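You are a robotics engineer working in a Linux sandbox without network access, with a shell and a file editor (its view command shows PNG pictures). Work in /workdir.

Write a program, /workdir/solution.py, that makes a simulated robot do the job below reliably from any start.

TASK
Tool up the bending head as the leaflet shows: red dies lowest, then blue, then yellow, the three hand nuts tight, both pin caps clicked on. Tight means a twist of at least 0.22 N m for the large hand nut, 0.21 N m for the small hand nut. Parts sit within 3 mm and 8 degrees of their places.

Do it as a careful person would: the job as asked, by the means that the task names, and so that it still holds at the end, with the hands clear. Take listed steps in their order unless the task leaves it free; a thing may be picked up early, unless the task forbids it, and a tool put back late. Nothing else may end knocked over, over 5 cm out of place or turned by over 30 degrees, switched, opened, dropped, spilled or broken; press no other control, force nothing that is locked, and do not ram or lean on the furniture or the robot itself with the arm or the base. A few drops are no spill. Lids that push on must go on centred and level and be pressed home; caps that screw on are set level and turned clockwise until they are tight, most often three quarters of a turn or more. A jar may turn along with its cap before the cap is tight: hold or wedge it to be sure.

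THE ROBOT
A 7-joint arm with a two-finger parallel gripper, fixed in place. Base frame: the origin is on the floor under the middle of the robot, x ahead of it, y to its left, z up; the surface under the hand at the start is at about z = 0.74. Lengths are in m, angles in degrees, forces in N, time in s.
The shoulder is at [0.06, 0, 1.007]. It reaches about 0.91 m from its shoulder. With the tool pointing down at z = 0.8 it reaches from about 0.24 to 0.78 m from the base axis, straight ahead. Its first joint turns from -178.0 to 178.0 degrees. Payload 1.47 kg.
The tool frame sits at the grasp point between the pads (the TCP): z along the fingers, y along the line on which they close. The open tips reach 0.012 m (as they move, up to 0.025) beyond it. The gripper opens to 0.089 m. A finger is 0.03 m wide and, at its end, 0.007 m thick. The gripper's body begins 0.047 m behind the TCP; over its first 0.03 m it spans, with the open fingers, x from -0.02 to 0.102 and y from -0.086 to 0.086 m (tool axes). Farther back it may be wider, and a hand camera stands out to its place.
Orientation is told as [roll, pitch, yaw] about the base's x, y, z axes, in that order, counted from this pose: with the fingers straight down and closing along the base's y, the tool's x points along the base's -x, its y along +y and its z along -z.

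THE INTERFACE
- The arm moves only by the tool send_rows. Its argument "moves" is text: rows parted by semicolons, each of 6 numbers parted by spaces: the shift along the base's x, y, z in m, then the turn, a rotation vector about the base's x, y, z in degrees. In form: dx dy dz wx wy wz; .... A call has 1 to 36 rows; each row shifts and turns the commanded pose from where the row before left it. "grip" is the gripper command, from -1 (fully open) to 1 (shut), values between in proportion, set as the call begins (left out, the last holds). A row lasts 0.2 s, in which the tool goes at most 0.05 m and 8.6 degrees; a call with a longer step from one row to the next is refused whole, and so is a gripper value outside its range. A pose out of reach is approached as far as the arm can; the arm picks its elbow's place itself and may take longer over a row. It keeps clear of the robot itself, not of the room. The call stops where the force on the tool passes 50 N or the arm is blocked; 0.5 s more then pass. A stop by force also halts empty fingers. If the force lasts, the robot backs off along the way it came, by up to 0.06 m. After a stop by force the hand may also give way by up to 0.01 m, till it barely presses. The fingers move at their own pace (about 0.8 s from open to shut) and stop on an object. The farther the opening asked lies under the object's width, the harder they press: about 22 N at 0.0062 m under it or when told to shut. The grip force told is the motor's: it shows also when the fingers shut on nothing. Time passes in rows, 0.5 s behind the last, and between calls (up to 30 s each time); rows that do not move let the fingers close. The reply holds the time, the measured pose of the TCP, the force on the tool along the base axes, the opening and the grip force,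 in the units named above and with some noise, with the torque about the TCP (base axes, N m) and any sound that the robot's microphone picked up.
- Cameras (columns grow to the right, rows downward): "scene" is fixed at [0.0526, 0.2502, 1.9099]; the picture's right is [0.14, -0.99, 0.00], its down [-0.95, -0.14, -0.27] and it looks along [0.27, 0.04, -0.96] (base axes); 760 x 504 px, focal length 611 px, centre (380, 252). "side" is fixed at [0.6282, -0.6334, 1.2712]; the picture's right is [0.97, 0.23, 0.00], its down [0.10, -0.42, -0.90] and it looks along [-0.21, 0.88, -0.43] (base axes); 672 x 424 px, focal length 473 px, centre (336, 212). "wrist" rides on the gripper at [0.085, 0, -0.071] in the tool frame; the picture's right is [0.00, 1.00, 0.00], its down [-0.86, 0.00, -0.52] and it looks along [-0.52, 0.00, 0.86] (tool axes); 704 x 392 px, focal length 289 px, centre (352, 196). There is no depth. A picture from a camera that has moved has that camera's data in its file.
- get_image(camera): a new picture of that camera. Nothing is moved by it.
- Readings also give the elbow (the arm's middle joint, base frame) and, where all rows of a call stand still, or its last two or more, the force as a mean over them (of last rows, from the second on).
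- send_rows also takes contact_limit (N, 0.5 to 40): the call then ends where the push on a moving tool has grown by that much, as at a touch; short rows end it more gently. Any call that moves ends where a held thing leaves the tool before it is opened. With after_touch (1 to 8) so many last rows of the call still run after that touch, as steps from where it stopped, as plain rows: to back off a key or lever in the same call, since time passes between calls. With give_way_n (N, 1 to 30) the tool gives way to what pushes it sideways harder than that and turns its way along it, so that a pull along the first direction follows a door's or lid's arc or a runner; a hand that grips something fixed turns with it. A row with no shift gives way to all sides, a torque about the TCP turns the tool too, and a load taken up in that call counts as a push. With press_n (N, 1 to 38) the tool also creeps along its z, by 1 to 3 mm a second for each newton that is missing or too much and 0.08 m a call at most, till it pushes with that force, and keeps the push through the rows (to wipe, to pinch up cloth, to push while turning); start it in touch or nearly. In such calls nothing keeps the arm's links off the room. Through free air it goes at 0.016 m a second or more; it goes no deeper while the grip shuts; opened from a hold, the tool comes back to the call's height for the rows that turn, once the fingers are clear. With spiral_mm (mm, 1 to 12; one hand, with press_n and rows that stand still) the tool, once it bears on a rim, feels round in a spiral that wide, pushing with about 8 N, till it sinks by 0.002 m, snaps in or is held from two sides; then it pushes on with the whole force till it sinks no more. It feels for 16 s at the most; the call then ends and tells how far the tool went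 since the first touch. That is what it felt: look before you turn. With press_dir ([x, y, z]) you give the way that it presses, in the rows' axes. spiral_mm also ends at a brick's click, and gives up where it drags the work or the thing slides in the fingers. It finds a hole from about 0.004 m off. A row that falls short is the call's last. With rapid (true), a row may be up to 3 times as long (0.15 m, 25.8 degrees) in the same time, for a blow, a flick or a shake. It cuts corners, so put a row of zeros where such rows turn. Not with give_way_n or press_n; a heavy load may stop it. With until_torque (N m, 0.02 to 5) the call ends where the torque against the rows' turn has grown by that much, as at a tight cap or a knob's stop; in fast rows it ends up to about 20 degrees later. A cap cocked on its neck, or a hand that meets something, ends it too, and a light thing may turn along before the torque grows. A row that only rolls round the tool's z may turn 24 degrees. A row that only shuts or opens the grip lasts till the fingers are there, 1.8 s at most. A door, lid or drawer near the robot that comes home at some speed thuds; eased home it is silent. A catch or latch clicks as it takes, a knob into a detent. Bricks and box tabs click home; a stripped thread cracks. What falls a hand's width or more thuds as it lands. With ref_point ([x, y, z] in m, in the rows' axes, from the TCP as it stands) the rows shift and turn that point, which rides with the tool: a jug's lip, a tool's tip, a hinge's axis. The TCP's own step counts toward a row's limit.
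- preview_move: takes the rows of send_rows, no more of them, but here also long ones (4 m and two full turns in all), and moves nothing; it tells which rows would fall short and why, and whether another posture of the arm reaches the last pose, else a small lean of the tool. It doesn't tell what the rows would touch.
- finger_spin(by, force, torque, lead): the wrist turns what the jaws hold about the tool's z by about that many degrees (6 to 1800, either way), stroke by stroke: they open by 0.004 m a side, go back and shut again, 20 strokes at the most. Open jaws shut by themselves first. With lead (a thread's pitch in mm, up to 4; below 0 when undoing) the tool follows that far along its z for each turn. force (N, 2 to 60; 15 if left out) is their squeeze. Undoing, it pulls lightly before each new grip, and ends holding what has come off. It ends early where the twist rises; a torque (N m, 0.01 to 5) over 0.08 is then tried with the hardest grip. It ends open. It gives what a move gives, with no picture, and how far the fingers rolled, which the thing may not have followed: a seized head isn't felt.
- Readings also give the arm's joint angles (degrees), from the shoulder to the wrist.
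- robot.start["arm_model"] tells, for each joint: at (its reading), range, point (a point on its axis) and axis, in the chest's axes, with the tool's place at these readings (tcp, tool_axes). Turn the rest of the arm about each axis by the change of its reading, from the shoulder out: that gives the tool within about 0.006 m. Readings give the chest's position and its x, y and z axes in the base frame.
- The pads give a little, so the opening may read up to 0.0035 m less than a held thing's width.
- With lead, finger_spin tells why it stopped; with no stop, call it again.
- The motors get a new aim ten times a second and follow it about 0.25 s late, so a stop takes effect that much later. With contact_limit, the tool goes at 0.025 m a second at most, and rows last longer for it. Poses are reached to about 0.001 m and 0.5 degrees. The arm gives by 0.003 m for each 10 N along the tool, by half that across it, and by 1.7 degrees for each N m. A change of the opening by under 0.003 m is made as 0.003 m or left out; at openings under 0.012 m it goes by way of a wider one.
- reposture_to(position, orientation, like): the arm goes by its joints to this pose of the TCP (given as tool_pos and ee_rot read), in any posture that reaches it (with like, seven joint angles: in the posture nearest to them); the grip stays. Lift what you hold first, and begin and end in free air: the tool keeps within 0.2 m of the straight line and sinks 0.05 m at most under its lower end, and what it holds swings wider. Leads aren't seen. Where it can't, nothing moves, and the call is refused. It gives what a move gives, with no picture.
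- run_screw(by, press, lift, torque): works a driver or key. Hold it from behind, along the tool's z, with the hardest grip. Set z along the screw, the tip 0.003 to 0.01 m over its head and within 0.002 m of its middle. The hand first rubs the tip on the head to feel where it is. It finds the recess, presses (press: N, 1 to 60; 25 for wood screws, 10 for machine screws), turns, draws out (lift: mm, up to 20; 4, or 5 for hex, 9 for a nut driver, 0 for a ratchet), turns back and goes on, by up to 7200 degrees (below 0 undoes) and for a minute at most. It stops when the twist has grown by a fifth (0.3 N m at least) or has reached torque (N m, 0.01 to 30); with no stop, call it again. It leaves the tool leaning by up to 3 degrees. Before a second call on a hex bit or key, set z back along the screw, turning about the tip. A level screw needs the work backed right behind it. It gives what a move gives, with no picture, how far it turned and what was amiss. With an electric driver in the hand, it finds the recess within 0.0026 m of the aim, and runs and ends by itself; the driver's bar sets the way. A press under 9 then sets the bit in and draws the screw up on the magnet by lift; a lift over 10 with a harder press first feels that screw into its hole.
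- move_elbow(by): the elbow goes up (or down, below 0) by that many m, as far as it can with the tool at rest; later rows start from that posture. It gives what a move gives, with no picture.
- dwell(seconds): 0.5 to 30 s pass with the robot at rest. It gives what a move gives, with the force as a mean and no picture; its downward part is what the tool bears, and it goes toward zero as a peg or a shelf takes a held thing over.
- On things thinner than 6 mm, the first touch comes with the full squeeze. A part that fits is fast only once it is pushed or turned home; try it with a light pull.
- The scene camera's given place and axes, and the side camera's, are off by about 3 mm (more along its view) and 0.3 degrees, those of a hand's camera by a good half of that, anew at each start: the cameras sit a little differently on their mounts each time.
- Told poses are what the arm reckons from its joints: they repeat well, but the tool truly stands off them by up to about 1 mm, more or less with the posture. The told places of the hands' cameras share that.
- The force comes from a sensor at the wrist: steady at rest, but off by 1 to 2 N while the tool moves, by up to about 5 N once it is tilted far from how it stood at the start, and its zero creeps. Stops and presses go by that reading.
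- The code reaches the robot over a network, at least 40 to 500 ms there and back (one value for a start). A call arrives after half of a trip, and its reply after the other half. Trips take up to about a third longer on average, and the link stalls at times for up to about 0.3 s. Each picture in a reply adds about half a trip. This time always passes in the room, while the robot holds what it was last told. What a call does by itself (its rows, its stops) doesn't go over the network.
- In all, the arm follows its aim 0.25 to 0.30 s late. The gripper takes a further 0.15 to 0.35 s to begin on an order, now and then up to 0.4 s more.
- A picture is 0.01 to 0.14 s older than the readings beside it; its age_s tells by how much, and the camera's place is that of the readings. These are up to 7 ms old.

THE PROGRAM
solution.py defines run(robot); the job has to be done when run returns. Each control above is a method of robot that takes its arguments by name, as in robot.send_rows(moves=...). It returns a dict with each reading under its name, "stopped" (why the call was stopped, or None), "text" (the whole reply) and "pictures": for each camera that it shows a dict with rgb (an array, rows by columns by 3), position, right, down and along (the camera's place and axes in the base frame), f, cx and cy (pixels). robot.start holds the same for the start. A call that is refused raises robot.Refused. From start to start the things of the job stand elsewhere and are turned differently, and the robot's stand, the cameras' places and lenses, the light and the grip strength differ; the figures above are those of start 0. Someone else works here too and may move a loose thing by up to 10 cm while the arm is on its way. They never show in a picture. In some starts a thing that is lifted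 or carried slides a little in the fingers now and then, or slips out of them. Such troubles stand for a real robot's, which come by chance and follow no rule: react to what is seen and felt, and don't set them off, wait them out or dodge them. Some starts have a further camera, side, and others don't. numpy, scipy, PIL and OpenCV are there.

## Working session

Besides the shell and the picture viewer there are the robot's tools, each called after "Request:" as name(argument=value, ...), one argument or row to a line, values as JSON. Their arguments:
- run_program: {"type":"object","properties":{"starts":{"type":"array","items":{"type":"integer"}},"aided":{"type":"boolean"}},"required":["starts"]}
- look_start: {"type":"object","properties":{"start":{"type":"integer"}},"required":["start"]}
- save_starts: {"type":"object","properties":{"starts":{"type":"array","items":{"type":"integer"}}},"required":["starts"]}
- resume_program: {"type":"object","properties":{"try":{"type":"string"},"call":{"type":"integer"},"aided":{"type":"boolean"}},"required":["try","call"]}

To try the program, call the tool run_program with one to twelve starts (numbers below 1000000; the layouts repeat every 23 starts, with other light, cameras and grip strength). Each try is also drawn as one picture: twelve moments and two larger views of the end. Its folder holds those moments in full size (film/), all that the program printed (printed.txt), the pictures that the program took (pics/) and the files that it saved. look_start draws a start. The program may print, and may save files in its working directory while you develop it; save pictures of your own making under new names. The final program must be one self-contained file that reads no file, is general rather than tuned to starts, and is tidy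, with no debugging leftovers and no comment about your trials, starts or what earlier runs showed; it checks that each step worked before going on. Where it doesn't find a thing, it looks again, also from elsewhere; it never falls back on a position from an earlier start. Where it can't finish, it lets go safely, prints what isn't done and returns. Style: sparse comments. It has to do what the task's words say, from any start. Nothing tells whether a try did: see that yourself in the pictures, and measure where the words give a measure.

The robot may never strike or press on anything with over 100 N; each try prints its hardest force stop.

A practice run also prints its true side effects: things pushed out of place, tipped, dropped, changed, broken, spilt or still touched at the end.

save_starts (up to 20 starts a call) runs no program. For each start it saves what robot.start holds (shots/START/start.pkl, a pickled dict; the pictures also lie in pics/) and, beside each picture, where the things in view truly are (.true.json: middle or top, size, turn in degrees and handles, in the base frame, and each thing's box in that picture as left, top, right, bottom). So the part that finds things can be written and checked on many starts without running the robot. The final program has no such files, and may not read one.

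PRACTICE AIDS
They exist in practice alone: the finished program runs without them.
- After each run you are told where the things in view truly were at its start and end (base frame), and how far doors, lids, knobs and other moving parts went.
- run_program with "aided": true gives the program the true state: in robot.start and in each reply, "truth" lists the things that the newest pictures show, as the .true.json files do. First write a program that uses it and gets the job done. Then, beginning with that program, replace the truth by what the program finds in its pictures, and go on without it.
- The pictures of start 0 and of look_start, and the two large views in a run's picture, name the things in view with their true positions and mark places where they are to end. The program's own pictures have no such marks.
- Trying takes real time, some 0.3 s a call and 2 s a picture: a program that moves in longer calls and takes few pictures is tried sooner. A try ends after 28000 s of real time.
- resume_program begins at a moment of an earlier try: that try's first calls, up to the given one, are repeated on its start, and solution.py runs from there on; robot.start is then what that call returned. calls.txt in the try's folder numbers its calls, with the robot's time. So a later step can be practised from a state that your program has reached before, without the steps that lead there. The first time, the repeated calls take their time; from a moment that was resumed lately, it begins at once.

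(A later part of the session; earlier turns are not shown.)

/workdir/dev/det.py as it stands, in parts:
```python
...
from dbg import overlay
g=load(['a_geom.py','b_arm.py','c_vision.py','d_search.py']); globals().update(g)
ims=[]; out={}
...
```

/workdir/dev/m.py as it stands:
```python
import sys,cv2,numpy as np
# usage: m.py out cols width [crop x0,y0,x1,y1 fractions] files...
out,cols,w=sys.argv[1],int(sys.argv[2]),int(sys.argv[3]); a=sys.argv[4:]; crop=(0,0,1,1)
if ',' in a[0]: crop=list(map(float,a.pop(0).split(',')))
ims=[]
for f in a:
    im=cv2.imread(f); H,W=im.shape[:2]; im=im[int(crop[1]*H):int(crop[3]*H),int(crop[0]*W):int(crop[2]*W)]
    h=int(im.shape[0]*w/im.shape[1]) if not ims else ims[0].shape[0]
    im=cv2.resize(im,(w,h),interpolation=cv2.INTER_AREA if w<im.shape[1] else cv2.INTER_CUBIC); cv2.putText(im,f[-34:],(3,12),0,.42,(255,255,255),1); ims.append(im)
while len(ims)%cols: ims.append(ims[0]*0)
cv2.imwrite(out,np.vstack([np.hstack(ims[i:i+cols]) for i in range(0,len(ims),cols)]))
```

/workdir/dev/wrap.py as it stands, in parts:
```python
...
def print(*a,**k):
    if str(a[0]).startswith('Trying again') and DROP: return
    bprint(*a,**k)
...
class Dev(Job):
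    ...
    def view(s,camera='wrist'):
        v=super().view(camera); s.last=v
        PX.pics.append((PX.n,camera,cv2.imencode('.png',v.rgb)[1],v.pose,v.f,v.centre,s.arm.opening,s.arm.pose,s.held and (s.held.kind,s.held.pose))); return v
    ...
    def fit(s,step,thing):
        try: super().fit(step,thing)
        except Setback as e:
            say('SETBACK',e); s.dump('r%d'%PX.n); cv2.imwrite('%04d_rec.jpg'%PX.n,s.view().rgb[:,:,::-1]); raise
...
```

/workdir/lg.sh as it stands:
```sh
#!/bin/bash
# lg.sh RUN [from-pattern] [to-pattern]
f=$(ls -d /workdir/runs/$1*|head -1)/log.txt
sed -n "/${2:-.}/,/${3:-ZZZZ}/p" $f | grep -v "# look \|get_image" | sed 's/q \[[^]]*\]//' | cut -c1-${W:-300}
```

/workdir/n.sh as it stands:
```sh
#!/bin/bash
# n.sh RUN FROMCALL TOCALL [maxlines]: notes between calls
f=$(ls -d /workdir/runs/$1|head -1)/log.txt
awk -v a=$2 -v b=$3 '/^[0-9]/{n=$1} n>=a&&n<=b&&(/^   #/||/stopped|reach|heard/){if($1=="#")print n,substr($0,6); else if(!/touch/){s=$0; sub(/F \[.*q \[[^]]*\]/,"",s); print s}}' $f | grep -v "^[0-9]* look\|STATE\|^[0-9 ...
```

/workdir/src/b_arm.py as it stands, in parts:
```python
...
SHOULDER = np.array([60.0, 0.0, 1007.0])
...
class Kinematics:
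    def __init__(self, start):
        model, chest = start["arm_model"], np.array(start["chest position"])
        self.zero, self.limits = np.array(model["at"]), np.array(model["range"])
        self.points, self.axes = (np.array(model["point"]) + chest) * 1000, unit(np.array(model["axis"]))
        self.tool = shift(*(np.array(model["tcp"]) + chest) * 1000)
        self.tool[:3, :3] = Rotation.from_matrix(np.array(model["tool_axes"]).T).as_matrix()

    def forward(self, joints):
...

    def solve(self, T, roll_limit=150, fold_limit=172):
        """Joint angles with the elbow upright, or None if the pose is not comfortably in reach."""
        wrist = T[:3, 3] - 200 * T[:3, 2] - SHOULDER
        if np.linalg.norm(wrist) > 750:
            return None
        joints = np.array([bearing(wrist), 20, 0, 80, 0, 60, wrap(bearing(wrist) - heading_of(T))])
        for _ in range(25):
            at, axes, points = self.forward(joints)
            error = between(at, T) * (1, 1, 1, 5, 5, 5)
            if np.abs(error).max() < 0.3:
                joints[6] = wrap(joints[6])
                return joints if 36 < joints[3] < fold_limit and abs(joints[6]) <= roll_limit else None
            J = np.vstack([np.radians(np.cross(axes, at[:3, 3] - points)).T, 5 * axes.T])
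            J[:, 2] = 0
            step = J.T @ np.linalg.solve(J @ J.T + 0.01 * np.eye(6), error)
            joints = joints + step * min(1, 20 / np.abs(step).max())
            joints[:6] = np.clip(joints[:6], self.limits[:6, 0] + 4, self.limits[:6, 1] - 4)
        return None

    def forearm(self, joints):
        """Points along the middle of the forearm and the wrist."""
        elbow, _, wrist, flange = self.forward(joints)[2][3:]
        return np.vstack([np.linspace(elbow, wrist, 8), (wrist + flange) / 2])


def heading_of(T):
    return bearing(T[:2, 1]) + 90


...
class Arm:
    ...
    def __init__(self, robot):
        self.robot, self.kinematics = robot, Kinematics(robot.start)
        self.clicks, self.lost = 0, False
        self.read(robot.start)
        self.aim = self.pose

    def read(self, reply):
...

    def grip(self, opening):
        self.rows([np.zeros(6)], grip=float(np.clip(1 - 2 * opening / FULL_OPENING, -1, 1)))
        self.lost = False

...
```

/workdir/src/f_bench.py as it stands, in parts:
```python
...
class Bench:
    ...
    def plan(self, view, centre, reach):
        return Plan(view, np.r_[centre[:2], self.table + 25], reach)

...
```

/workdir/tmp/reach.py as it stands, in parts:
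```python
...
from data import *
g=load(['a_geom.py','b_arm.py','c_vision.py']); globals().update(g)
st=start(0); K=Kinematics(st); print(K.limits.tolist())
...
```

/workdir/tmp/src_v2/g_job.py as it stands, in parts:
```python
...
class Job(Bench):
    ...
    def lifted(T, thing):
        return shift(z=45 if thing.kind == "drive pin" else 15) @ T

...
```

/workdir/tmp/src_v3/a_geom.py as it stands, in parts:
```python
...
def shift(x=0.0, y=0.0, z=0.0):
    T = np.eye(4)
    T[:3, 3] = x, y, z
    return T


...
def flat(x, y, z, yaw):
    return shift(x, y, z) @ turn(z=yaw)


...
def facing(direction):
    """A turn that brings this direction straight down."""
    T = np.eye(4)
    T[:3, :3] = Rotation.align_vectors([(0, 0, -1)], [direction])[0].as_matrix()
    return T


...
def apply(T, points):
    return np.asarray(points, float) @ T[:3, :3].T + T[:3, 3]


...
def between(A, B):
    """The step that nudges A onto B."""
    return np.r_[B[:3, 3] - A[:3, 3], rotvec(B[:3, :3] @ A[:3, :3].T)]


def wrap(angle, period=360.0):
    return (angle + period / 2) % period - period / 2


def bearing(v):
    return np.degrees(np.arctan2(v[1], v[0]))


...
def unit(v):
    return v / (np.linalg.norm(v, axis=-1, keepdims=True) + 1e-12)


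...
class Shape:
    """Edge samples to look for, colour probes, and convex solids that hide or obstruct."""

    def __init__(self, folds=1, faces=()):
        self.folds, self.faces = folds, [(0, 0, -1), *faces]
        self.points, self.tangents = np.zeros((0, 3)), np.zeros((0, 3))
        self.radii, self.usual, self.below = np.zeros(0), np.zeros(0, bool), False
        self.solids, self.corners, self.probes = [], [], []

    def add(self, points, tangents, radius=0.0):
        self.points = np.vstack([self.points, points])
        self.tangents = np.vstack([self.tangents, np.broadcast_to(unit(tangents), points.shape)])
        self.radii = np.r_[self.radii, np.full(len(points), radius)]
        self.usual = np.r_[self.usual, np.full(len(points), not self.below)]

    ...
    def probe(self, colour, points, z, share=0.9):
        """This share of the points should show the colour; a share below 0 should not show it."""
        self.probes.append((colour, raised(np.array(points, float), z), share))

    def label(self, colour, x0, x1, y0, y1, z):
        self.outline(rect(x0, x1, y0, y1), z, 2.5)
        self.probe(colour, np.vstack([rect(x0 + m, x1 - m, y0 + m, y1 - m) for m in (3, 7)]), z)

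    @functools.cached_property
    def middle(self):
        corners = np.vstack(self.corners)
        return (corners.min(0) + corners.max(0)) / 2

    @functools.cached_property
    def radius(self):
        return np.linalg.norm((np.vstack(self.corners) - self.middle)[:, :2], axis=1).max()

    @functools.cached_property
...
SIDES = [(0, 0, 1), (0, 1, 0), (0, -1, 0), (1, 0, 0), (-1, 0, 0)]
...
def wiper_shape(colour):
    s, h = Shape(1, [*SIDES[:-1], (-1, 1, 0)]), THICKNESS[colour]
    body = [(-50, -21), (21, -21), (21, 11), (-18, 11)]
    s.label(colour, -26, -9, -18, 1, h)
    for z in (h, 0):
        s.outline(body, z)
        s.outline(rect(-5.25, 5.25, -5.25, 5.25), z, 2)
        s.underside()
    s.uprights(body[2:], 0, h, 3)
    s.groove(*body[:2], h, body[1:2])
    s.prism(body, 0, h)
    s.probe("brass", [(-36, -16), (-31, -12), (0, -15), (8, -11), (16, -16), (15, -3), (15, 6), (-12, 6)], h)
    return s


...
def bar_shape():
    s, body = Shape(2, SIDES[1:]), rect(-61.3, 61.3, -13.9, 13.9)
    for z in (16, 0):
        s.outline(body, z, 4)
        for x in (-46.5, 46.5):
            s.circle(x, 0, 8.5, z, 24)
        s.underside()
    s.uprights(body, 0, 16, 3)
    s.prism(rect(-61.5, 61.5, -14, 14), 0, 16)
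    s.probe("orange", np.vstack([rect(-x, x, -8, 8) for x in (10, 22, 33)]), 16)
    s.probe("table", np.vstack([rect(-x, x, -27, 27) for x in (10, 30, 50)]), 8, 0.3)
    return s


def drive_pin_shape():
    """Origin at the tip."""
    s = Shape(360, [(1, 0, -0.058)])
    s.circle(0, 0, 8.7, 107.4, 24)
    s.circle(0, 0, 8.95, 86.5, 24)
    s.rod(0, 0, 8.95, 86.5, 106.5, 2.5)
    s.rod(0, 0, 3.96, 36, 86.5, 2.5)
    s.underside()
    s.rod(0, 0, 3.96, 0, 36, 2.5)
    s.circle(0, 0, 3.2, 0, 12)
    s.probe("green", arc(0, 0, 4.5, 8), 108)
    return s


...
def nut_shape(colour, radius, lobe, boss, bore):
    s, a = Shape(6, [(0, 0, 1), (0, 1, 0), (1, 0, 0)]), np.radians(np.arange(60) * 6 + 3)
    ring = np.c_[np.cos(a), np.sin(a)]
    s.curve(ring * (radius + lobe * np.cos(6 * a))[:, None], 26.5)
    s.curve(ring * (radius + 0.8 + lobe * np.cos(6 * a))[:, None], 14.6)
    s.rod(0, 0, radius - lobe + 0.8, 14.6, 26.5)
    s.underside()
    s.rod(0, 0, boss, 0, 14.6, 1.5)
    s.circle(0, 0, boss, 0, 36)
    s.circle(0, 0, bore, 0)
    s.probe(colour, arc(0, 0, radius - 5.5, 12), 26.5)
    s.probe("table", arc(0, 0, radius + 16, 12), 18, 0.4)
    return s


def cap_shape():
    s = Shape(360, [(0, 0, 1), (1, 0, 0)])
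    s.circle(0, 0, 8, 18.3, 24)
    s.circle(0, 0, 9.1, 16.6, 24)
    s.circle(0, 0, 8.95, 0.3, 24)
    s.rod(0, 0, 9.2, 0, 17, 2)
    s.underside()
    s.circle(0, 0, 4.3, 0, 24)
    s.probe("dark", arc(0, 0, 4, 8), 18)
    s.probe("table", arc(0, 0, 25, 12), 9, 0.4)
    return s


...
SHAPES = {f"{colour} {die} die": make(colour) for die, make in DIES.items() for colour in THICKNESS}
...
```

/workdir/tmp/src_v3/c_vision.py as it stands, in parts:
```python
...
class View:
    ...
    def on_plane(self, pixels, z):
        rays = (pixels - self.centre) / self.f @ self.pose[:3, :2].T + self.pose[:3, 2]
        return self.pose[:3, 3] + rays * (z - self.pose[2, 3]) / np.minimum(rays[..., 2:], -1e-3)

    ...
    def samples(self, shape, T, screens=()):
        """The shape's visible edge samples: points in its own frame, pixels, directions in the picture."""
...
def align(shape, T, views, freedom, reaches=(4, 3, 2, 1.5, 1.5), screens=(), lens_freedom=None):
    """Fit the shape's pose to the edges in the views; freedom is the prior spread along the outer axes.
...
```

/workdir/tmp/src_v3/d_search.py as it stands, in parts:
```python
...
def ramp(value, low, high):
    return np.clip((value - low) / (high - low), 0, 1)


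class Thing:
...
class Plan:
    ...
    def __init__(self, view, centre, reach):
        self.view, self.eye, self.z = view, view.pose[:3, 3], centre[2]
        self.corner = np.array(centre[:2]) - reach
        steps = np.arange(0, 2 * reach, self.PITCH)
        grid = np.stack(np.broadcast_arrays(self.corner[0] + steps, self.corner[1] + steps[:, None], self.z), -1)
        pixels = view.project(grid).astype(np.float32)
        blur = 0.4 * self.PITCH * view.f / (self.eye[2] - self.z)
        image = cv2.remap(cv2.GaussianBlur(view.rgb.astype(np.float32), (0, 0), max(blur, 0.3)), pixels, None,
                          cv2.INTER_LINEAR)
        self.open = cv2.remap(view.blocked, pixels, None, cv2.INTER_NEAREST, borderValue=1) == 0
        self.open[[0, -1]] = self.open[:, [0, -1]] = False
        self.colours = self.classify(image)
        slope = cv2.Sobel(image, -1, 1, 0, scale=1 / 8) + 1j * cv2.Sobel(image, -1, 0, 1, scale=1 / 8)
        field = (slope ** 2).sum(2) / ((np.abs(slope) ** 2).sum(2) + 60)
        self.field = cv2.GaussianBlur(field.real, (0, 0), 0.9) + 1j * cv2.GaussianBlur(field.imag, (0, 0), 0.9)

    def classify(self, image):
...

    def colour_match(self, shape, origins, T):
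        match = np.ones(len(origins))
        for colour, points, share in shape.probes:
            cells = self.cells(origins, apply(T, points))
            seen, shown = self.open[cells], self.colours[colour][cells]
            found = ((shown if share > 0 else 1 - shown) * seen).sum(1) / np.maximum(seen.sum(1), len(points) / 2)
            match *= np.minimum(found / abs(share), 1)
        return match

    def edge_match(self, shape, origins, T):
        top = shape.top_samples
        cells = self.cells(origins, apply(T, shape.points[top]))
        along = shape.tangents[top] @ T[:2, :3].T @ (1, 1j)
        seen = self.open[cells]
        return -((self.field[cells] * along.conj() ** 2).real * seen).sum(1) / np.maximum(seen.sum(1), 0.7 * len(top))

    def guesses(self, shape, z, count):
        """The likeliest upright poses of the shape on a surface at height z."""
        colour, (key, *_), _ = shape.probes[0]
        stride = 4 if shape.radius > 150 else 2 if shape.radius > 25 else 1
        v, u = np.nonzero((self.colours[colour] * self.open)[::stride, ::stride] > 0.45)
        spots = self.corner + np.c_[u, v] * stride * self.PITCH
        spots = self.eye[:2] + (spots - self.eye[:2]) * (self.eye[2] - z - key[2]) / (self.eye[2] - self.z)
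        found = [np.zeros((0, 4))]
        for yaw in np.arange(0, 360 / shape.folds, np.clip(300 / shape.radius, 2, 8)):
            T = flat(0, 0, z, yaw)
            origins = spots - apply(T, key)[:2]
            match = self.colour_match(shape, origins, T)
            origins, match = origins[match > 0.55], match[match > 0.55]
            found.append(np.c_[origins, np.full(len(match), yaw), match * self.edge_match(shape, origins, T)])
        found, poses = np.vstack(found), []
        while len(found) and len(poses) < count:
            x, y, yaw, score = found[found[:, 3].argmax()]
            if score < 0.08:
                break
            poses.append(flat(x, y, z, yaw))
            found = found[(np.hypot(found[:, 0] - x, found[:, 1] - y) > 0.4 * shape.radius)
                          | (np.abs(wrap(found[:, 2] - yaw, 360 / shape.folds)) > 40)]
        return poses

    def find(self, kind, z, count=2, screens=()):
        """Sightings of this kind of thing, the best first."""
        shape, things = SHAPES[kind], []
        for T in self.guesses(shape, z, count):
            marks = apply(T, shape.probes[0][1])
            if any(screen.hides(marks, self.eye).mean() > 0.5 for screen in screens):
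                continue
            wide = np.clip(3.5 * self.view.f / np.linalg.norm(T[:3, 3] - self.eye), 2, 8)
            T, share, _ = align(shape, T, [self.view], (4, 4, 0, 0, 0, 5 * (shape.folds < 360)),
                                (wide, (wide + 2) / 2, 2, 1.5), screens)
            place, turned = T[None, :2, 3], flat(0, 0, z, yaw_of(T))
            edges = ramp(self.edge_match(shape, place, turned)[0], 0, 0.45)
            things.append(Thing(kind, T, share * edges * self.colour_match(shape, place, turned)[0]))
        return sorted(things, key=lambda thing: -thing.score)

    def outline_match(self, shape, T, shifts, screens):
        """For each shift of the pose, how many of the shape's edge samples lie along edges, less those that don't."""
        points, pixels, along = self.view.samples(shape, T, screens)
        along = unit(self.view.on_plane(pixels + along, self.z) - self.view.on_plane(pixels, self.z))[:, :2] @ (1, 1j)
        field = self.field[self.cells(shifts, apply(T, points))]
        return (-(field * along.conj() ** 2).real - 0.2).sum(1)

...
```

```bash
cd /workdir && python3 - <<'E'
import re,glob,collections
for f in sorted(glob.glob('runs/02[12]_*/log.txt')):
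    seen=set(); out=[]
    for l in open(f):
        m=re.match(r'(\d+) \S+ (\w+) .*q \[([^]]*)\](.*)',l)
        if not m: continue
        q=list(map(int,m[3].split()))
        if (q[5]<8 or abs(q[4])>110 or 'reach' in m[4]) and m[2] in('travel','grasp','let_go'):
            key=tuple(v//25 for v in q[2:6])
            if key not in seen: seen.add(key); out.append('%s%s%s%s'%(m[1],m[2][0],q[2:],' REACH' if 'reach' in m[4] else ''))
    if out: print(f[5:-8],' '.join(out[:7]).replace(', ',' '))
E
```

```text
021_start13 169t[-56 123 16 6 48]
021_start20 34t[-10 127 -114 6 124] 38g[-3 115 -125 7 135]
021_start4 141t[74 166 175 40 -156] 144l[111 165 175 49 -99] 146t[89 167 163 40 -113] REACH 161t[3 176 11 -62 2] 164g[2 163 8 -64 2] 187t[25 170 11 -85 -11] 190l[21 164 7 -92 -13]
021_start9 420g[2 148 -57 3 -117] 426l[14 155 -58 4 -116]
022_start1 190t[-60 132 18 0 46] 262t[-91 98 -74 75 39] REACH 294g[3 128 85 7 80] 296t[-76 122 139 4 -118] 300l[-70 127 151 19 -118] 1459t[3 136 -51 2 -127] 1462g[-16 124 -64 -7 -111]
022_start10 169t[7 121 146 2 -147] 173l[-14 125 160 16 -161] 269t[20 101 23 -27 -33] 287t[1 97 3 -22 -3] 293t[2 101 4 -24 -4] 303t[-52 147 108 -23 -32] 305t[19 66 162 -49 -169]
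022_start14 1139t[-9 128 159 17 -155] 1143l[-26 128 160 28 -153] 1237t[-15 146 -1 -44 7] 1238t[-12 143 0 -63 4] 1297t[4 116 -13 5 10] 1520t[-90 97 -70 87 72] REACH 1568t[-93 79 -68 117 38] REACH
022_start16 176t[34 143 4 -61 -26] 347t[-19 124 78 -4 -58] 350l[-21 116 110 -1 -88] 701t[-39 148 99 -28 -26] 703t[99 118 96 -94 -175] REACH 705t[101 118 98 -95 -175] REACH 706t[101 117 100 -95 -175] REACH
022_start3 1984t[35 144 32 -25 -18] 1985t[31 141 27 -45 -25] 1988l[29 138 23 -52 -25]
022_start4 273t[41 114 30 -38 -49] 315t[29 116 22 -35 -34] 325t[16 126 10 -39 -16] 371t[-33 125 -20 -40 32] 373t[-24 109 -23 -31 33] 385t[-52 118 -32 -45 59] 388t[-81 129 -149 -52 146]
022_start5 290t[-32 135 -10 -57 27] 293g[-29 119 -10 -52 29] 533t[59 78 -14 5 -60] 571t[9 97 18 -18 -21] 603t[-110 91 -126 34 69]
022_start6 196t[-55 136 -23 -61 49] 199l[-50 133 -17 -64 49] 778t[-92 109 -62 72 39] REACH
022_start7 286t[-13 68 62 2 -49] 379t[-10 92 26 5 -20] 392t[11 86 24 -17 -30] 396t[17 89 7 -38 -21] 440t[30 85 48 -24 -64] 444t[34 92 12 -42 -40] 501t[-40 160 -5 -95 35]
022_start8 295t[57 128 47 6 -97] 344t[-15 122 -14 -48 16] 347l[-14 118 -12 -52 15] 413t[18 140 -4 -39 -11]
```

```bash
cd /workdir/runs && python3 ../dev/m.py ../tmp/a.png 3 480 0.1,0.05,0.9,0.85 022_start1/0144_exam* 022_start1/0204_exam* 022_start1/0211_hold* 022_start1/0224_exam* 022_start5/0520_exam* 022_start5/0531_exam* 022_start5/0476_noseat* $(ls 022_start6/*exam_large* | head -2); cd ..; ./n.sh 022_start6 518 779 24; ./n.sh 022_start5 541 643 30 | grep -v "\[\] "
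```

```text
518 SETBACK a held thing left the tool
523 seat large hand nut None
525 suspects large hand nut [[-278, -82, 16], [165, -100, 16], [144, -26, 13]] 3.3s
531 examine large hand nut None 27.8s
537 examine large hand nut None 35.1s
543 examine large hand nut None 28.4s
545 suspects large hand nut [[-282, -82, 16], [-287, -82, 16]] 0.6s
551 examine large hand nut None 25.6s
557 examine large hand nut None 25.2s
559 suspects large hand nut [[-272, -76, 13], [174, -23, 13]] 1.1s
565 examine large hand nut ([-287, -81, 19]), 'down', [ 0.01, 1 , -0 ]), '0.60', True_) 14.7s
565 SETBACK the large hand nut cannot be gripped
568 seat large hand nut None
570 suspects large hand nut [[-286, -81, 16]] 0.5s
576 examine large hand nut ([-288, -81, 20]), 'down', [ 0.04, 0.99, -0.09]), '0.54', True_) 16.1s
576 SETBACK the large hand nut cannot be gripped
579 seat large hand nut None
581 suspects large hand nut [[-291, -81, 16]] 0.4s
587 examine large hand nut None 21.7s
589 suspects large hand nut [[-286, -80, 16]] 0.1s
595 examine large hand nut None 18.0s
597 suspects large hand nut [[-287, -82, 16]] 0.1s
603 examine large hand nut ([-288, -81, 20]), 'down', [-0 , 1 , -0.1]), '0.55', True_) 12.4s
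603 SETBACK the large hand nut cannot be gripped
541 seat pin cap None
553 suspects pin cap [[-93, 266, 9]] 0.4s
559 examine pin cap ([-98, 258, 6]), 'down', [ 0.99, -0 , -0.15]), '0.74', True_) 10.3s
559 SETBACK the pin cap cannot be gripped
562 seat pin cap None
566 suspects pin cap [[212, 297, 9]] 0.2s
572 examine pin cap ([210, 294, 6]), 'down', [ 0.96, 0.01, -0.28]), '0.75', True_) 10.5s
572 SETBACK the pin cap cannot be gripped
575 seat pin cap None
587 suspects pin cap [[-92, 266, 9]] 0.4s
593 examine pin cap ([-102, 258, 4]), 'down', [ 0.99, -0 , -0.13]), '0.78', True_) 11.7s
593 SETBACK the pin cap cannot be gripped
596 seat pin cap None
598 suspects pin cap [[201, 292, 9]] 0.0s
604 examine pin cap ([203, 293, 5]), 'down', [ 0.95, -0 , -0.31]), '0.67', True_) 8.9s
604 SETBACK the pin cap cannot be gripped
607 seat pin cap None
```

View /workdir/tmp/a.png

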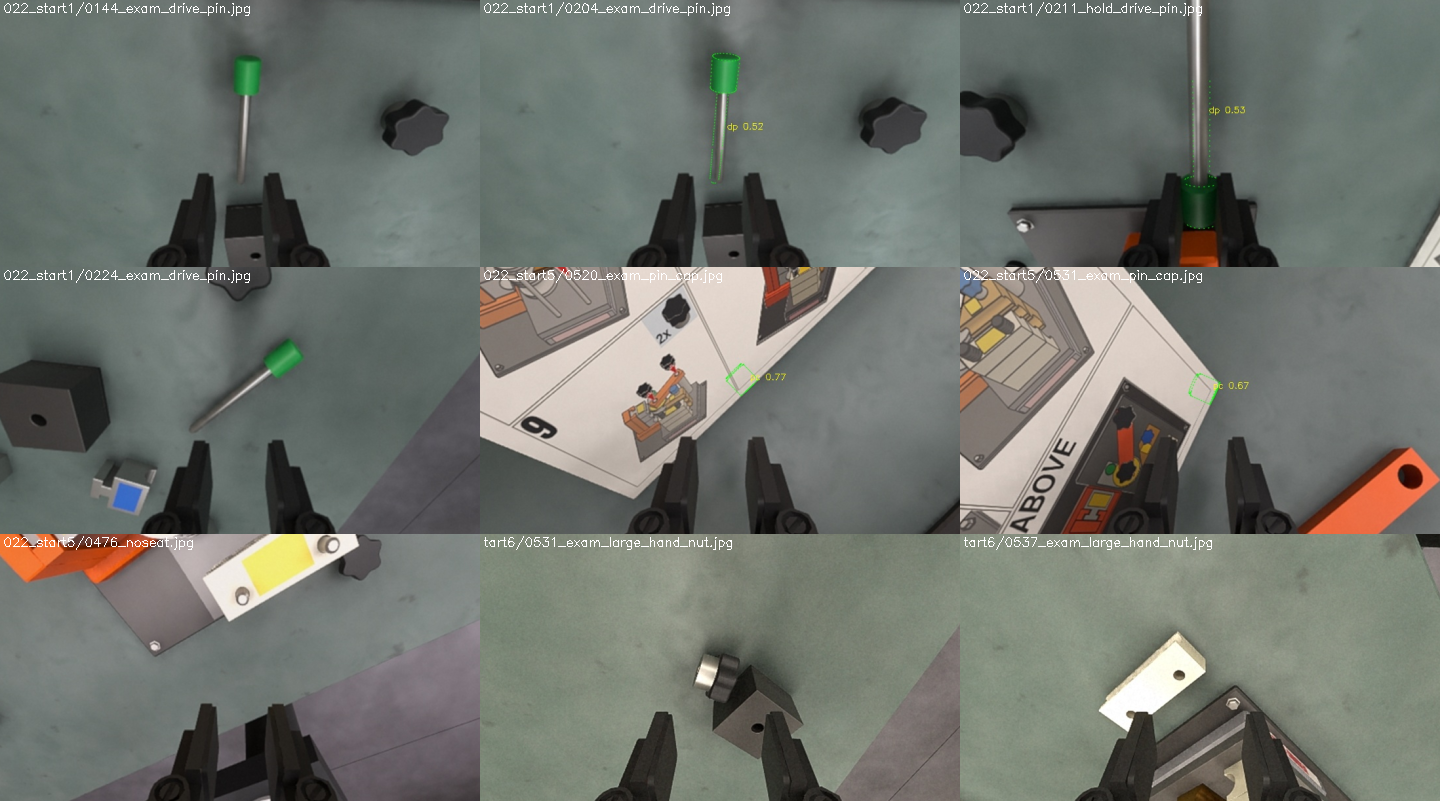

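```bash
cd /workdir/runs && for x in "5 476" "16 691" "4 215" "7 82" "14 67" "14 1171" "8 503" "3 186" "10 261"; do set -- $x; ls 022_start$1/*seat*.jpg | awk -F/ -v n=$2 '{split($2,a,"_"); if(a[1]+0>n){print; exit}}'; done > ../tmp/l.txt; cat ../tmp/l.txt | tr '\n' ' '; python3 ../dev/m.py ../tmp/a.png 3 480 0.1,0.0,0.9,0.85 $(cat ../tmp/l.txt); ls 022_start5/film | head -20
```

```text
022_start5/0500_seat_pin_cap.jpg 022_start16/0696_noseat.jpg 022_start4/0220_noseat.jpg 022_start7/0087_noseat.jpg 022_start14/0072_noseat.jpg 022_start14/1176_noseat.jpg 022_start8/0508_seat_blue_pressure_die.jpg 022_start3/0191_noseat.jpg 022_start10/0266_noseat.jpg 00_0s.png
01_41s.png
02_104s.png
03_151s.png
04_239s.png
05_340s.png
06_522s.png
07_716s.png
08_884s.png
09_1038s.png
10_1283s.png
11_1469s.png
```

View /workdir/tmp/a.png

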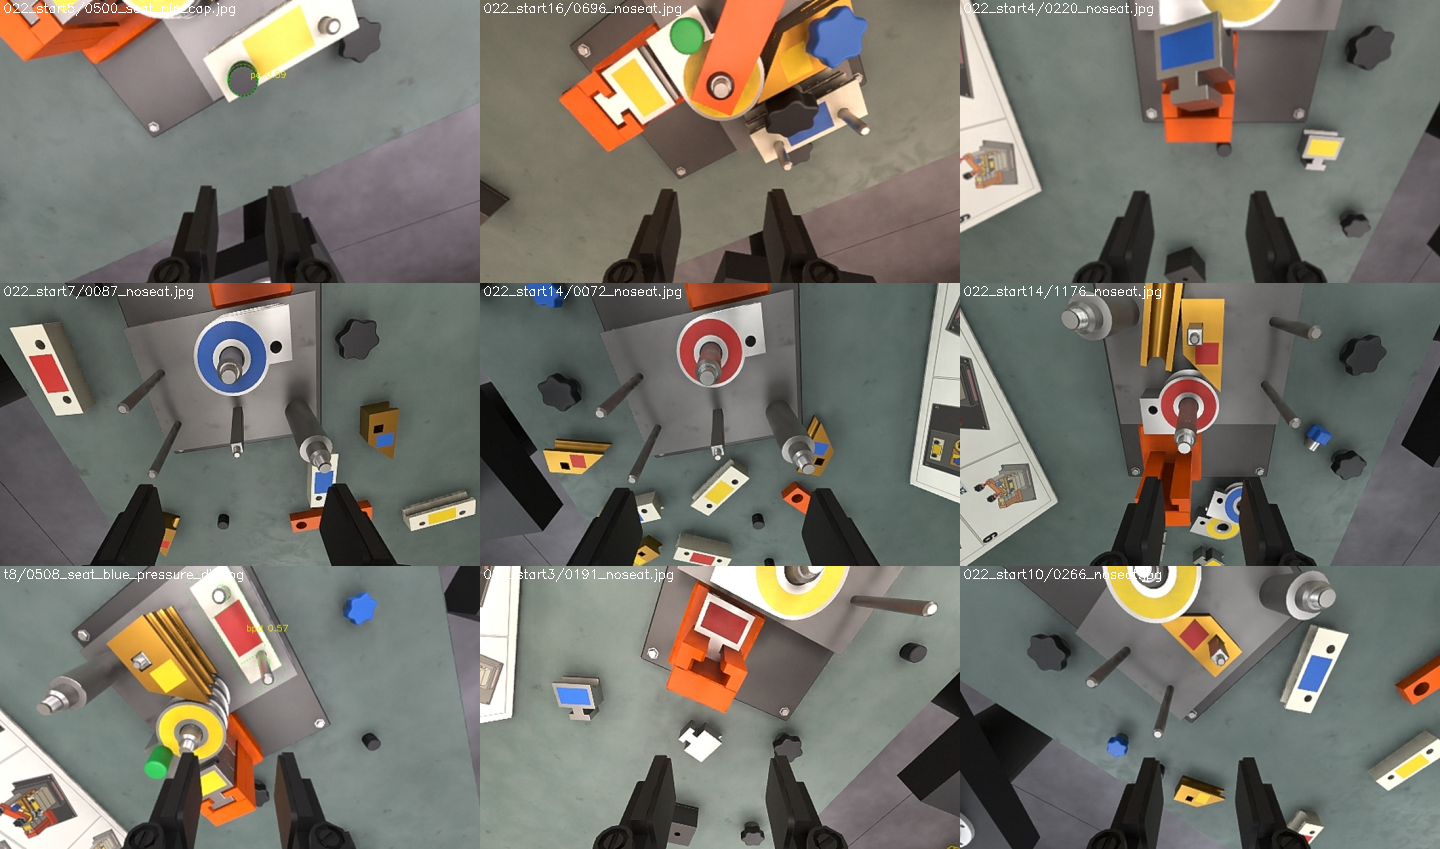

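```bash
cd /workdir && export W=125; echo "-- s1 ypd"; ./n.sh 022_start1 1486 1601 30 | grep -v "suspects\|seat\|hold" | head -12; echo "-- s16 ypd"; ./n.sh 022_start16 559 620 12 | grep -v "suspects\|seat"; echo "-- s14 bbd"; ./n.sh 022_start14 67 128 12| grep -v "seat";  echo "-- s14 rcd"; ./n.sh 022_start14 165 1084 22| grep -v "suspects\|seat\|hold"; echo "-- s14 rpd"; ./n.sh 022_start14 1820 3074 16| grep -v "suspects\|seat\|hold"; echo "-- s7 ybd"; ./n.sh 022_start7 82 316 14| grep -v "seat"
```

```text
-- s1 ypd
1491 setdown yellow pressure die [288 -48 45] down [ 1 -0 -0] 17s
1499 examine yellow pressure die ([288, -48, 45]), 'down', [ 1, -0, 0]), '0.71', True_) 11.9s
1501 grip yellow pressure die [288 -48 45] [ 19 579 791 -6 3 30] cost 32 w 32 skew 0 stops 1 open 44
1502 3944.7 line 2 [300.5 -32.3 102.8] ['out of reach, approached as far as the arm can: row 1 (row 1: the arm is stretched; 
1504 3947.2 grasp 4 [298.3 -31.4 100.2] ['out of reach, approached as far as the arm can: row 1 (row 1: the arm is stretched;
1504 SETBACK the yellow pressure die was not gripped
1515 examine yellow pressure die ([288, -48, 46]), 'down', [ 1, -0, 0]), '0.66', True_) 12.4s
1517 grip yellow pressure die [288 -48 46] [ 19 575 823 -6 3 30] cost 45 w 32 skew 0 stops 1 open 44
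1518 3983.9 line 2 [297.5 -36.3 130.9] ['out of reach, approached as far as the arm can: row 2 (row 2: the arm is stretched; 
1520 3986.1 grasp 4 [297.3 -36.5 129.7] ['out of reach, approached as far as the arm can: row 1 (row 1: the arm is stretched;
1520 SETBACK the yellow pressure die was not gripped
1531 examine yellow pressure die ([287, -48, 45]), 'down', [ 1, -0, 0]), '0.71', True_) 15.3s
-- s16 ypd
559 SETBACK a held thing left the tool
569 SETBACK the yellow pressure die is not where it was
577 SETBACK the yellow pressure die is not where it was
585 SETBACK the yellow pressure die is not where it was
590 grip yellow pressure die [ 40 -69 110] [ 28 510 872 107 0 -0] cost 0 w 32 skew 0 stops 0 open 44
595 SETBACK the yellow pressure die was not gripped
603 SETBACK the yellow pressure die is not where it was
-- s14 bbd
67 SETBACK a held thing left the tool
77 SETBACK the blue bend die is not where it was
85 SETBACK the blue bend die is not where it was
93 SETBACK the blue bend die is not where it was
101 SETBACK the blue bend die is not where it was
109 SETBACK the blue bend die is not where it was
-- s14 rcd
165 SETBACK a held thing left the tool
178 examine red clamp die ([-227, 67, 15]), 'down', [-0, -0, 1]), '0.88', True_) 20.4s
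180 grip red clamp die [-227 67 15] [ 32 604 771 -91 30 -1] cost 29 w 46 skew 0 stops 2 open 58
190 setdown red clamp die [-216 72 15] down [ 0 -0 1] 12s
198 examine red clamp die ([-215, 73, 15]), 'down', [ 0, -0, 1]), '0.85', True_) 15.6s
200 grip red clamp die [-215 73 15] [ 31 603 771 -90 30 0] cost 29 w 46 skew 0 stops 2 open 58
210 setdown red clamp die [-216 72 15] down [ 0 -0 1] 12s
218 examine red clamp die ([-215, 73, 15]), 'down', [-0 , -0.01, 1 ]), '0.88', True_) 17.2s
220 grip red clamp die [-215 73 15] [ 31 602 771 -90 29 -0] cost 29 w 46 skew 0 stops 2 open 58
230 setdown red clamp die [-216 72 15] down [ 0 -0 1] 18s
238 examine red clamp die ([-216, 72, 15]), 'down', [ 0, -0, 1]), '0.85', True_) 18.7s
240 grip red clamp die [-216 72 15] [ 31 602 770 -90 30 -0] cost 29 w 46 skew 0 stops 2 open 58
246 538.4 travel 5 [-207.3 77.2 75.3] ['stopped in row 1: the held thing left the tool
-- s14 rpd
1820 SETBACK a held thing left the tool
1833 examine red pressure die ([ 356, -103, 15]), 'down', [-0, 0, 1]), '0.98', True_) 13.2s
1835 grip red pressure die [ 356 -103 15] [ -37 416 772 -168 6 -29] cost 27 w 32 skew 0 stops 2 open 44
1845 setdown red pressure die [336 -72 15] down [ 0 -0 1] 13s
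1855 examine red pressure die ([336, -73, 15]), 'down', [0, 0, 1]), '0.96', True_) 10.1s
1857 grip red pressure die [336 -73 15] [ -33 429 772 -172 4 -30] cost 27 w 32 skew 0 stops 2 open 44
1867 setdown red pressure die [336 -72 15] down [ 0 -0 1] 11s
1877 examine red pressure die ([336, -72, 15]), 'down', [0, 0, 1]), '0.95', True_) 9.4s
1879 grip red pressure die [336 -72 15] [ -33 430 772 -172 4 -30] cost 27 w 32 skew 0 stops 2 open 44
-- s7 ybd
82 SETBACK a held thing left the tool
89 suspects yellow bend die [[-125, 163, 11]] 3.7s
95 examine yellow bend die None 105.2s
97 suspects yellow bend die [[-129, 160, 11]] 3.6s
103 examine yellow bend die None 119.7s
105 suspects yellow bend die [] 0.0s
107 suspects yellow bend die [[-90, 159, 11], [-98, 256, 28], [-133, 151, 11]] 5.4s
113 examine yellow bend die None 130.6s
119 examine yellow bend die ([-84, 257, 19]), 'down', [0.86, 0.52, 0.01]), '0.63', True_) 31.9s
119 SETBACK the yellow bend die cannot be gripped
124 suspects yellow bend die [[-118, 143, 11]] 7.6s
130 examine yellow bend die None 221.0s
```

```bash
cd /workdir && W=230 ./lg.sh 022_start1 "^1498" "^1504" | sed 's/F \[.*w / w /' | cut -c1-330; grep "^150[0-2] " runs/022_start1/log.txt | grep -o "q \[[^]]*\].*" | cut -c1-250; cd runs; python3 ../dev/m.py ../tmp/a.png 3 480 0.1,0.0,0.9,0.85 $(ls 022_start16/05[6-9]*_look.jpg | head -3) $(ls 022_start14/00[7-9]*_look.jpg | head -2) 022_start7/0095_exam*
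```

```text
1498 3935.3 travel 36  [287.6 -47.2 144.7]  w 42.5 0.1  
   # examine yellow pressure die (array([288., -48.,  45.]), 'down', array([ 1., -0.,  0.]), '0.71', np.True_) 11.9s
1500 3938.9 stand_off 1 {'grip': 0.01} [287.6 -47.2 144.7]  w 45.2 0.1  
1501 3943.5 travel 19  [296.1 -38.7 111.5]  w 45.2 0.0  
   # off [ 0.72 -1.02  0.68  0.17 -0.04 -0.04]
   # grip yellow pressure die [288. -48.  45.] [ 19. 579. 791.  -6.   3.  30.] cost 32 w 32 skew 0 stops 1 open 44
1502 3944.7 line 2  [300.5 -32.3 102.8]  w 1: the arm is stretched; short by 0.005 m and 0.0 degrees)']
1503 3945.7 grasp 1 {'grip': 0.01} [299.2 -31.9 102.1]  w 45.2 0.0  
1504 3947.2 grasp 4  [298.3 -31.4 100.2]  w 1: the arm is stretched; short by 0.009 m and 0.0 degrees)']
q [ -9  27  33 100 -16  58 121] 
q [  5  68  40  36 -29 112  16] 
q [ 12  76  37  20 -30 118  12] ['out of reach, approached as far as the arm can: row 1 (row 1: the arm is stretched; short by 0.005 m and 0.0 degrees)']
```

View /workdir/tmp/a.png

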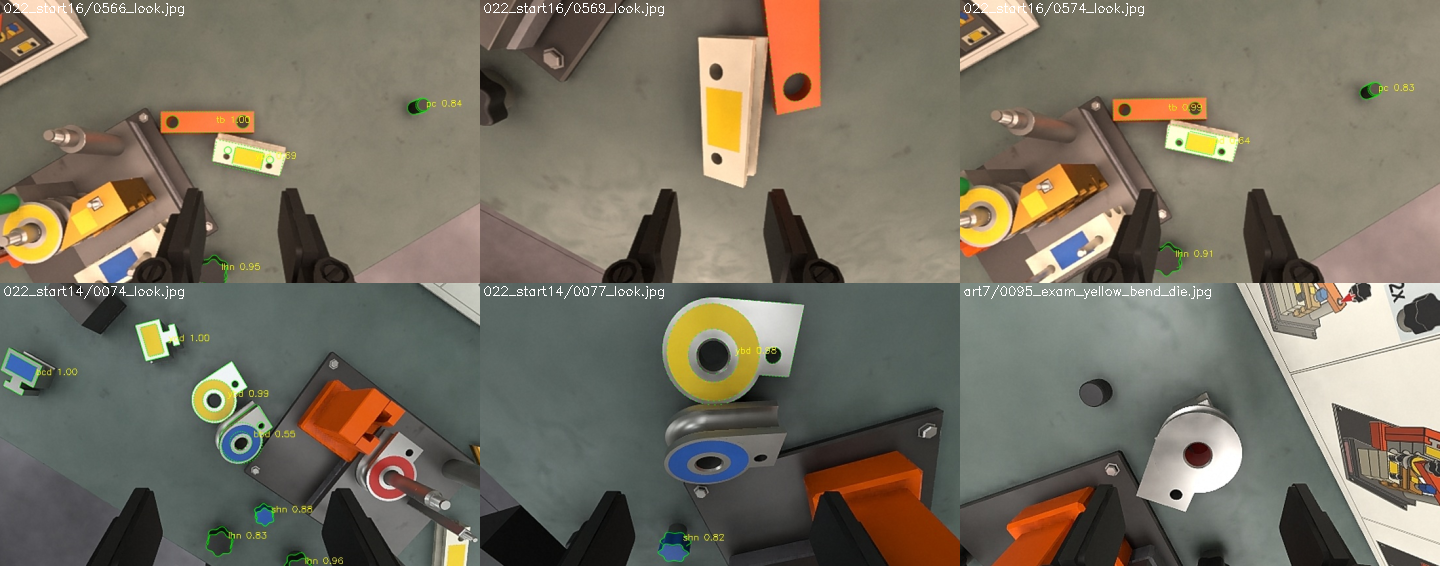

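```bash
cd /workdir && cat > tmp/ed.py <<'E'
def sub(f,a,b,n=1):
    f='/workdir/'+(f if '/' in f else 'src/'+f); s=open(f).read(); assert s.count(a)>=1,(f,a); open(f,'w').write(s.replace(a,b) if n==0 else s.replace(a,b,n))
def span(f,a,b,new):
    f='/workdir/'+(f if '/' in f else 'src/'+f); s=open(f).read(); i=s.index(a); j=s.index(b,i) if b else len(s); open(f,'w').write(s[:i]+new+s[j:])
E
python3 - <<'E'
import sys; sys.path.insert(0,'tmp')
from ed import *
# ---- arm
span('b_arm.py','    def solve(self','    def forearm','''    def solutions(self, T):
        """Joint angles for the pose with the elbow upright: with the wrist bent down, then with it bent up."""
        wrist = T[:3, 3] - 200 * T[:3, 2] - SHOULDER
        for bend in (60, -40) if np.linalg.norm(wrist) < 750 else ():
            joints = np.array([bearing(wrist), 20, 0, 80, 0, bend, wrap(bearing(wrist) - heading_of(T))])
            for _ in range(20):
                at, axes, points = self.forward(joints)
                error = between(at, T) * (1, 1, 1, 5, 5, 5)
                if np.abs(error).max() < 0.3:
                    break
                J = np.vstack([np.radians(np.cross(axes, at[:3, 3] - points)).T, 5 * axes.T])
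                J[:, 2] = 0
                step = J.T @ np.linalg.solve(J @ J.T + 0.01 * np.eye(6), error)
                joints = joints + step * min(1, 20 / np.abs(step).max())
                joints[:6] = np.clip(joints[:6], self.limits[:6, 0] + 4, self.limits[:6, 1] - 4)
            if joints[3] < 36 and abs(joints[4]) < 90:
                return
            if np.abs(error).max() < 0.3 and 36 < joints[3] < 172:
                yield np.r_[joints[:6], wrap(joints[6])]

    def reaches(self, T):
        return next(self.solutions(T), None) is not None

    def solve(self, T):
        """Joint angles for the pose that the arm gets to without flipping its wrist, or None."""
        for joints in self.solutions(T):
            if abs(joints[4]) < (115 if joints[5] > 0 else 25):
                return joints if abs(joints[6]) < 150 else None
        return None

''')
sub('b_arm.py','''    def grip(self, opening):''','''    def raise_elbow(self):
        self.read(self.robot.move_elbow(by=0.2))

    def grip(self, opening):''')
# ---- geometry
sub('a_geom.py','''    def __init__(self, folds=1, faces=()):
        self.folds, self.faces = folds, [(0, 0, -1), *faces]
''','''    def __init__(self, folds=1, faces=(), colour=None):
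        self.folds, self.faces, self.colour = folds, unit(np.array([(0, 0, -1), *faces], float)), colour
''')
span('a_geom.py','''    @functools.cached_property
    def rests''','''    @functools.cached_property
    def top_samples''','''    def resting(self, face):
        """The pose on a level surface with this direction down and the middle over the origin."""
        T = facing(face)
        return shift(*-apply(T, self.middle)[:2], -apply(T, np.vstack(self.corners))[:, 2].min()) @ T

    @functools.cached_property
    def rests(self):
        """The poses in which the shape can lie by itself, upright first."""
        return [self.resting(face) for face in self.faces]

''')
sub('a_geom.py','Shape(1, [*SIDES[:-1], (-1, 1, 0)]), THICK','Shape(1, [*SIDES[:-1], (-1, 1, 0)], "brass"), THICK')
sub('a_geom.py','Shape(2, SIDES[1:])','Shape(2, SIDES[1:], "orange")')
sub('a_geom.py','Shape(360, [(1, 0, -0.058)])','Shape(360, [(1, 0, -0.058)], "green")')
sub('a_geom.py','Shape(6, [(0, 0, 1), (0, 1, 0), (1, 0, 0)])','Shape(6, [(0, 0, 1), (0, 1, 0), (1, 0, 0)], colour)')
sub('a_geom.py','Shape(360, [(0, 0, 1), (1, 0, 0)])','Shape(360, [(0, 0, 1), (1, 0, 0)], "dark")')
# ---- search
sub('d_search.py','''        self.colours = self.classify(image)
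''','''        self.image, self.colours = image, self.classify(image)
''')
span('d_search.py','    def colour_match','    def edge_match','''    def colour_match(self, probes, origins, T):
        match = np.ones(len(origins))
        for colour, points, share in probes:
            cells = self.cells(origins, apply(T, points))
            seen, shown = self.open[cells], self.colours[colour][cells]
            found = ((shown if share > 0 else 1 - shown) * seen).sum(1) / np.maximum(seen.sum(1), len(points) / 2)
            match *= np.minimum(found / abs(share), 1)
        return match

''')
sub('d_search.py','self.colour_match(shape, origins, T)','self.colour_match(shape.probes, origins, T)')
sub('d_search.py','self.colour_match(shape, place, turned)','self.colour_match(shape.probes, place, turned)')
span('d_search.py','    def outline_match',None,'''    def outline_match(self, shape, T, shifts, lifts):
        """For each lift and shift of the pose, how many edge samples lie along edges, less those that don't."""
        points, pixels, along = self.view.samples(shape, T)
        stride = len(points) // 70 + 1
        along = unit(self.view.on_plane(pixels + along, self.z) - self.view.on_plane(pixels, self.z))[::stride, :2] @ (1, 1j)
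        points = apply(T, points[::stride])
        return stride * (np.array([-(self.field[self.cells(shifts, points + (0, 0, lift))] @ along.conj() ** 2).real
                                   for lift in lifts]) - 0.2 * len(points))

    def body_match(self, shape, T):
        """How far the shape's main solid shows its own colour, or at least not the table's."""
        corners = shape.corners[0]
        probe = (shape.colour or "table", (corners + corners.mean(0)) / 2, 0.5 if shape.colour else -0.5)
        return self.colour_match([probe], np.zeros((1, 2)), T)[0]

    def patches(self, odd, things):
        """Middles and half sizes of the odd patches outside the things' outlines, the largest first."""
        known = np.zeros(odd.shape, np.uint8)
        for thing in things:
            for corners in thing.shape.corners:
                v, u = self.cells(np.zeros((1, 2)), apply(thing.pose, corners))
                cv2.fillConvexPoly(known, cv2.convexHull(np.c_[u[0], v[0]].astype(np.int32)), 1)
        odd = (odd & self.open & (self.colours["table"] < 0.5) & (cv2.dilate(known, np.ones((7, 7))) == 0)).astype(np.uint8)
        odd = cv2.morphologyEx(cv2.morphologyEx(odd, cv2.MORPH_OPEN, np.ones((3, 3))), cv2.MORPH_CLOSE, np.ones((7, 7)))
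        boxes = cv2.connectedComponentsWithStats(cv2.morphologyEx(odd, cv2.MORPH_OPEN, np.ones((4, 4))))[2][1:]
        return [(np.r_[self.corner + (box[:2] + box[2:4] / 2) * self.PITCH, self.z], box[2:4].max() * self.PITCH / 2)
                for box in sorted(boxes, key=lambda box: -box[4]) if box[4] * self.PITCH ** 2 > 110]

    def bench(self):
        """The cells within the outline of the bench top."""
        table = cv2.morphologyEx((self.colours["table"] * self.open > 0.5).astype(np.uint8), cv2.MORPH_OPEN, np.ones((9, 9)))
        if table.any():
            cv2.fillConvexPoly(table, cv2.convexHull(cv2.findNonZero(table)), 1)
        return table > 0

    def changed(self, before):
        """The cells that look different from an earlier plan of the same view."""
        both = self.open & before.open
        old = before.image * np.median(self.image[both] / np.maximum(before.image[both], 1), 0)
        beyond = np.maximum(self.image - cv2.dilate(old, np.ones((3, 3))), cv2.erode(old, np.ones((3, 3))) - self.image)
        return both & (beyond > 7 + 0.07 * old).any(2)


def lying_poses(shape, place):
    """Every way for the shape to lie on a surface at this place."""
    step = np.clip(300 / shape.radius, 5, 12)
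    return [flat(*place, yaw) @ rest for rest, face in zip(shape.rests, shape.faces)
            for yaw in np.arange(0, 360 / shape.folds if abs(face[2]) == 1 else 360, step)]


def leaning_poses(shape, place):
    """Poses of the shape turned every way, touching a surface at this place."""
    faces = {tuple(unit(np.array(face, float)).round(3)) for face in itertools.product((-3, -1, 0, 1, 3), repeat=3)
             if any(face) and (shape.folds < 6 or face[1] == 0 and face[0] >= 0)}
    return [flat(*place, yaw) @ rest for rest in map(shape.resting, faces) for yaw in range(0, 360, 15)]


def best_fit(kind, plans, poses, span, lifts, screens, count=12):
    """The thing of this kind that explains the most edges, from among these poses shifted by up to span and lifted."""
    shape, views, steps = SHAPES[kind].whole, [plan.view for plan in plans], np.arange(-span, span + 1, 3.0)
    shifts = np.array(list(itertools.product(steps, steps)))
    rough = []
    for T in poses:
        match = sum(plan.outline_match(shape, T, shifts, lifts) for plan in plans)
        lift, at = np.unravel_index(match.argmax(), match.shape)
        rough.append((match.max(), shift(*shifts[at], lifts[lift]) @ T))
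    starts = []
    for _, T in sorted(rough, key=lambda item: -item[0]):
        if len(starts) < count and all(np.linalg.norm(between(T, other)[3:]) > 20 for other in starts):
            starts.append(T)

    def refined(T, freedom, reaches):
        T, share, _ = align(shape, T, views, freedom, reaches, screens)
        share *= ramp(np.mean([plan.body_match(shape, T) for plan in plans]), 0, 0.5)
        return (share - 0.3) * sum(len(view.samples(shape, T, screens)[0]) for view in views) ** 0.7, T, share

    level, free = ((3, 3, 0.3, 0.3, 0.3, 4), (5, 3, 2, 1.5)), ((4, 4, 4, 8, 8, 6), (7, 5, 4, 3, 2, 1.5, 1.5))
    fits = sorted((refined(T, *(free if len(lifts) > 1 else level)) for T in starts), key=lambda fit: -fit[0])
    if len(views) > 1:
        fits += [refined(T, *free) for _, T, _ in fits[:count // 3]]
    _, T, share = max(fits, key=lambda fit: fit[0])
    return Thing(kind, T, share)
''')
E
grep -n "solve" src/*.py | grep -v "linalg"
```

```text
src/b_arm.py:87:    def solve(self, T):
src/f_bench.py:26:        self.solve = self.arm.kinematics.solve
src/f_bench.py:58:        joints = self.solve(T, **limits)
src/f_bench.py:75:            if self.solve(from_polar(polar), 180) is not None:
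src/f_bench.py:121:        if not self.arm.jump(T, self.solve(T)):
src/g_handling.py:76:        self.travel(T if self.solve(T) is not None else self.within_reach(to_polar(T)))
```

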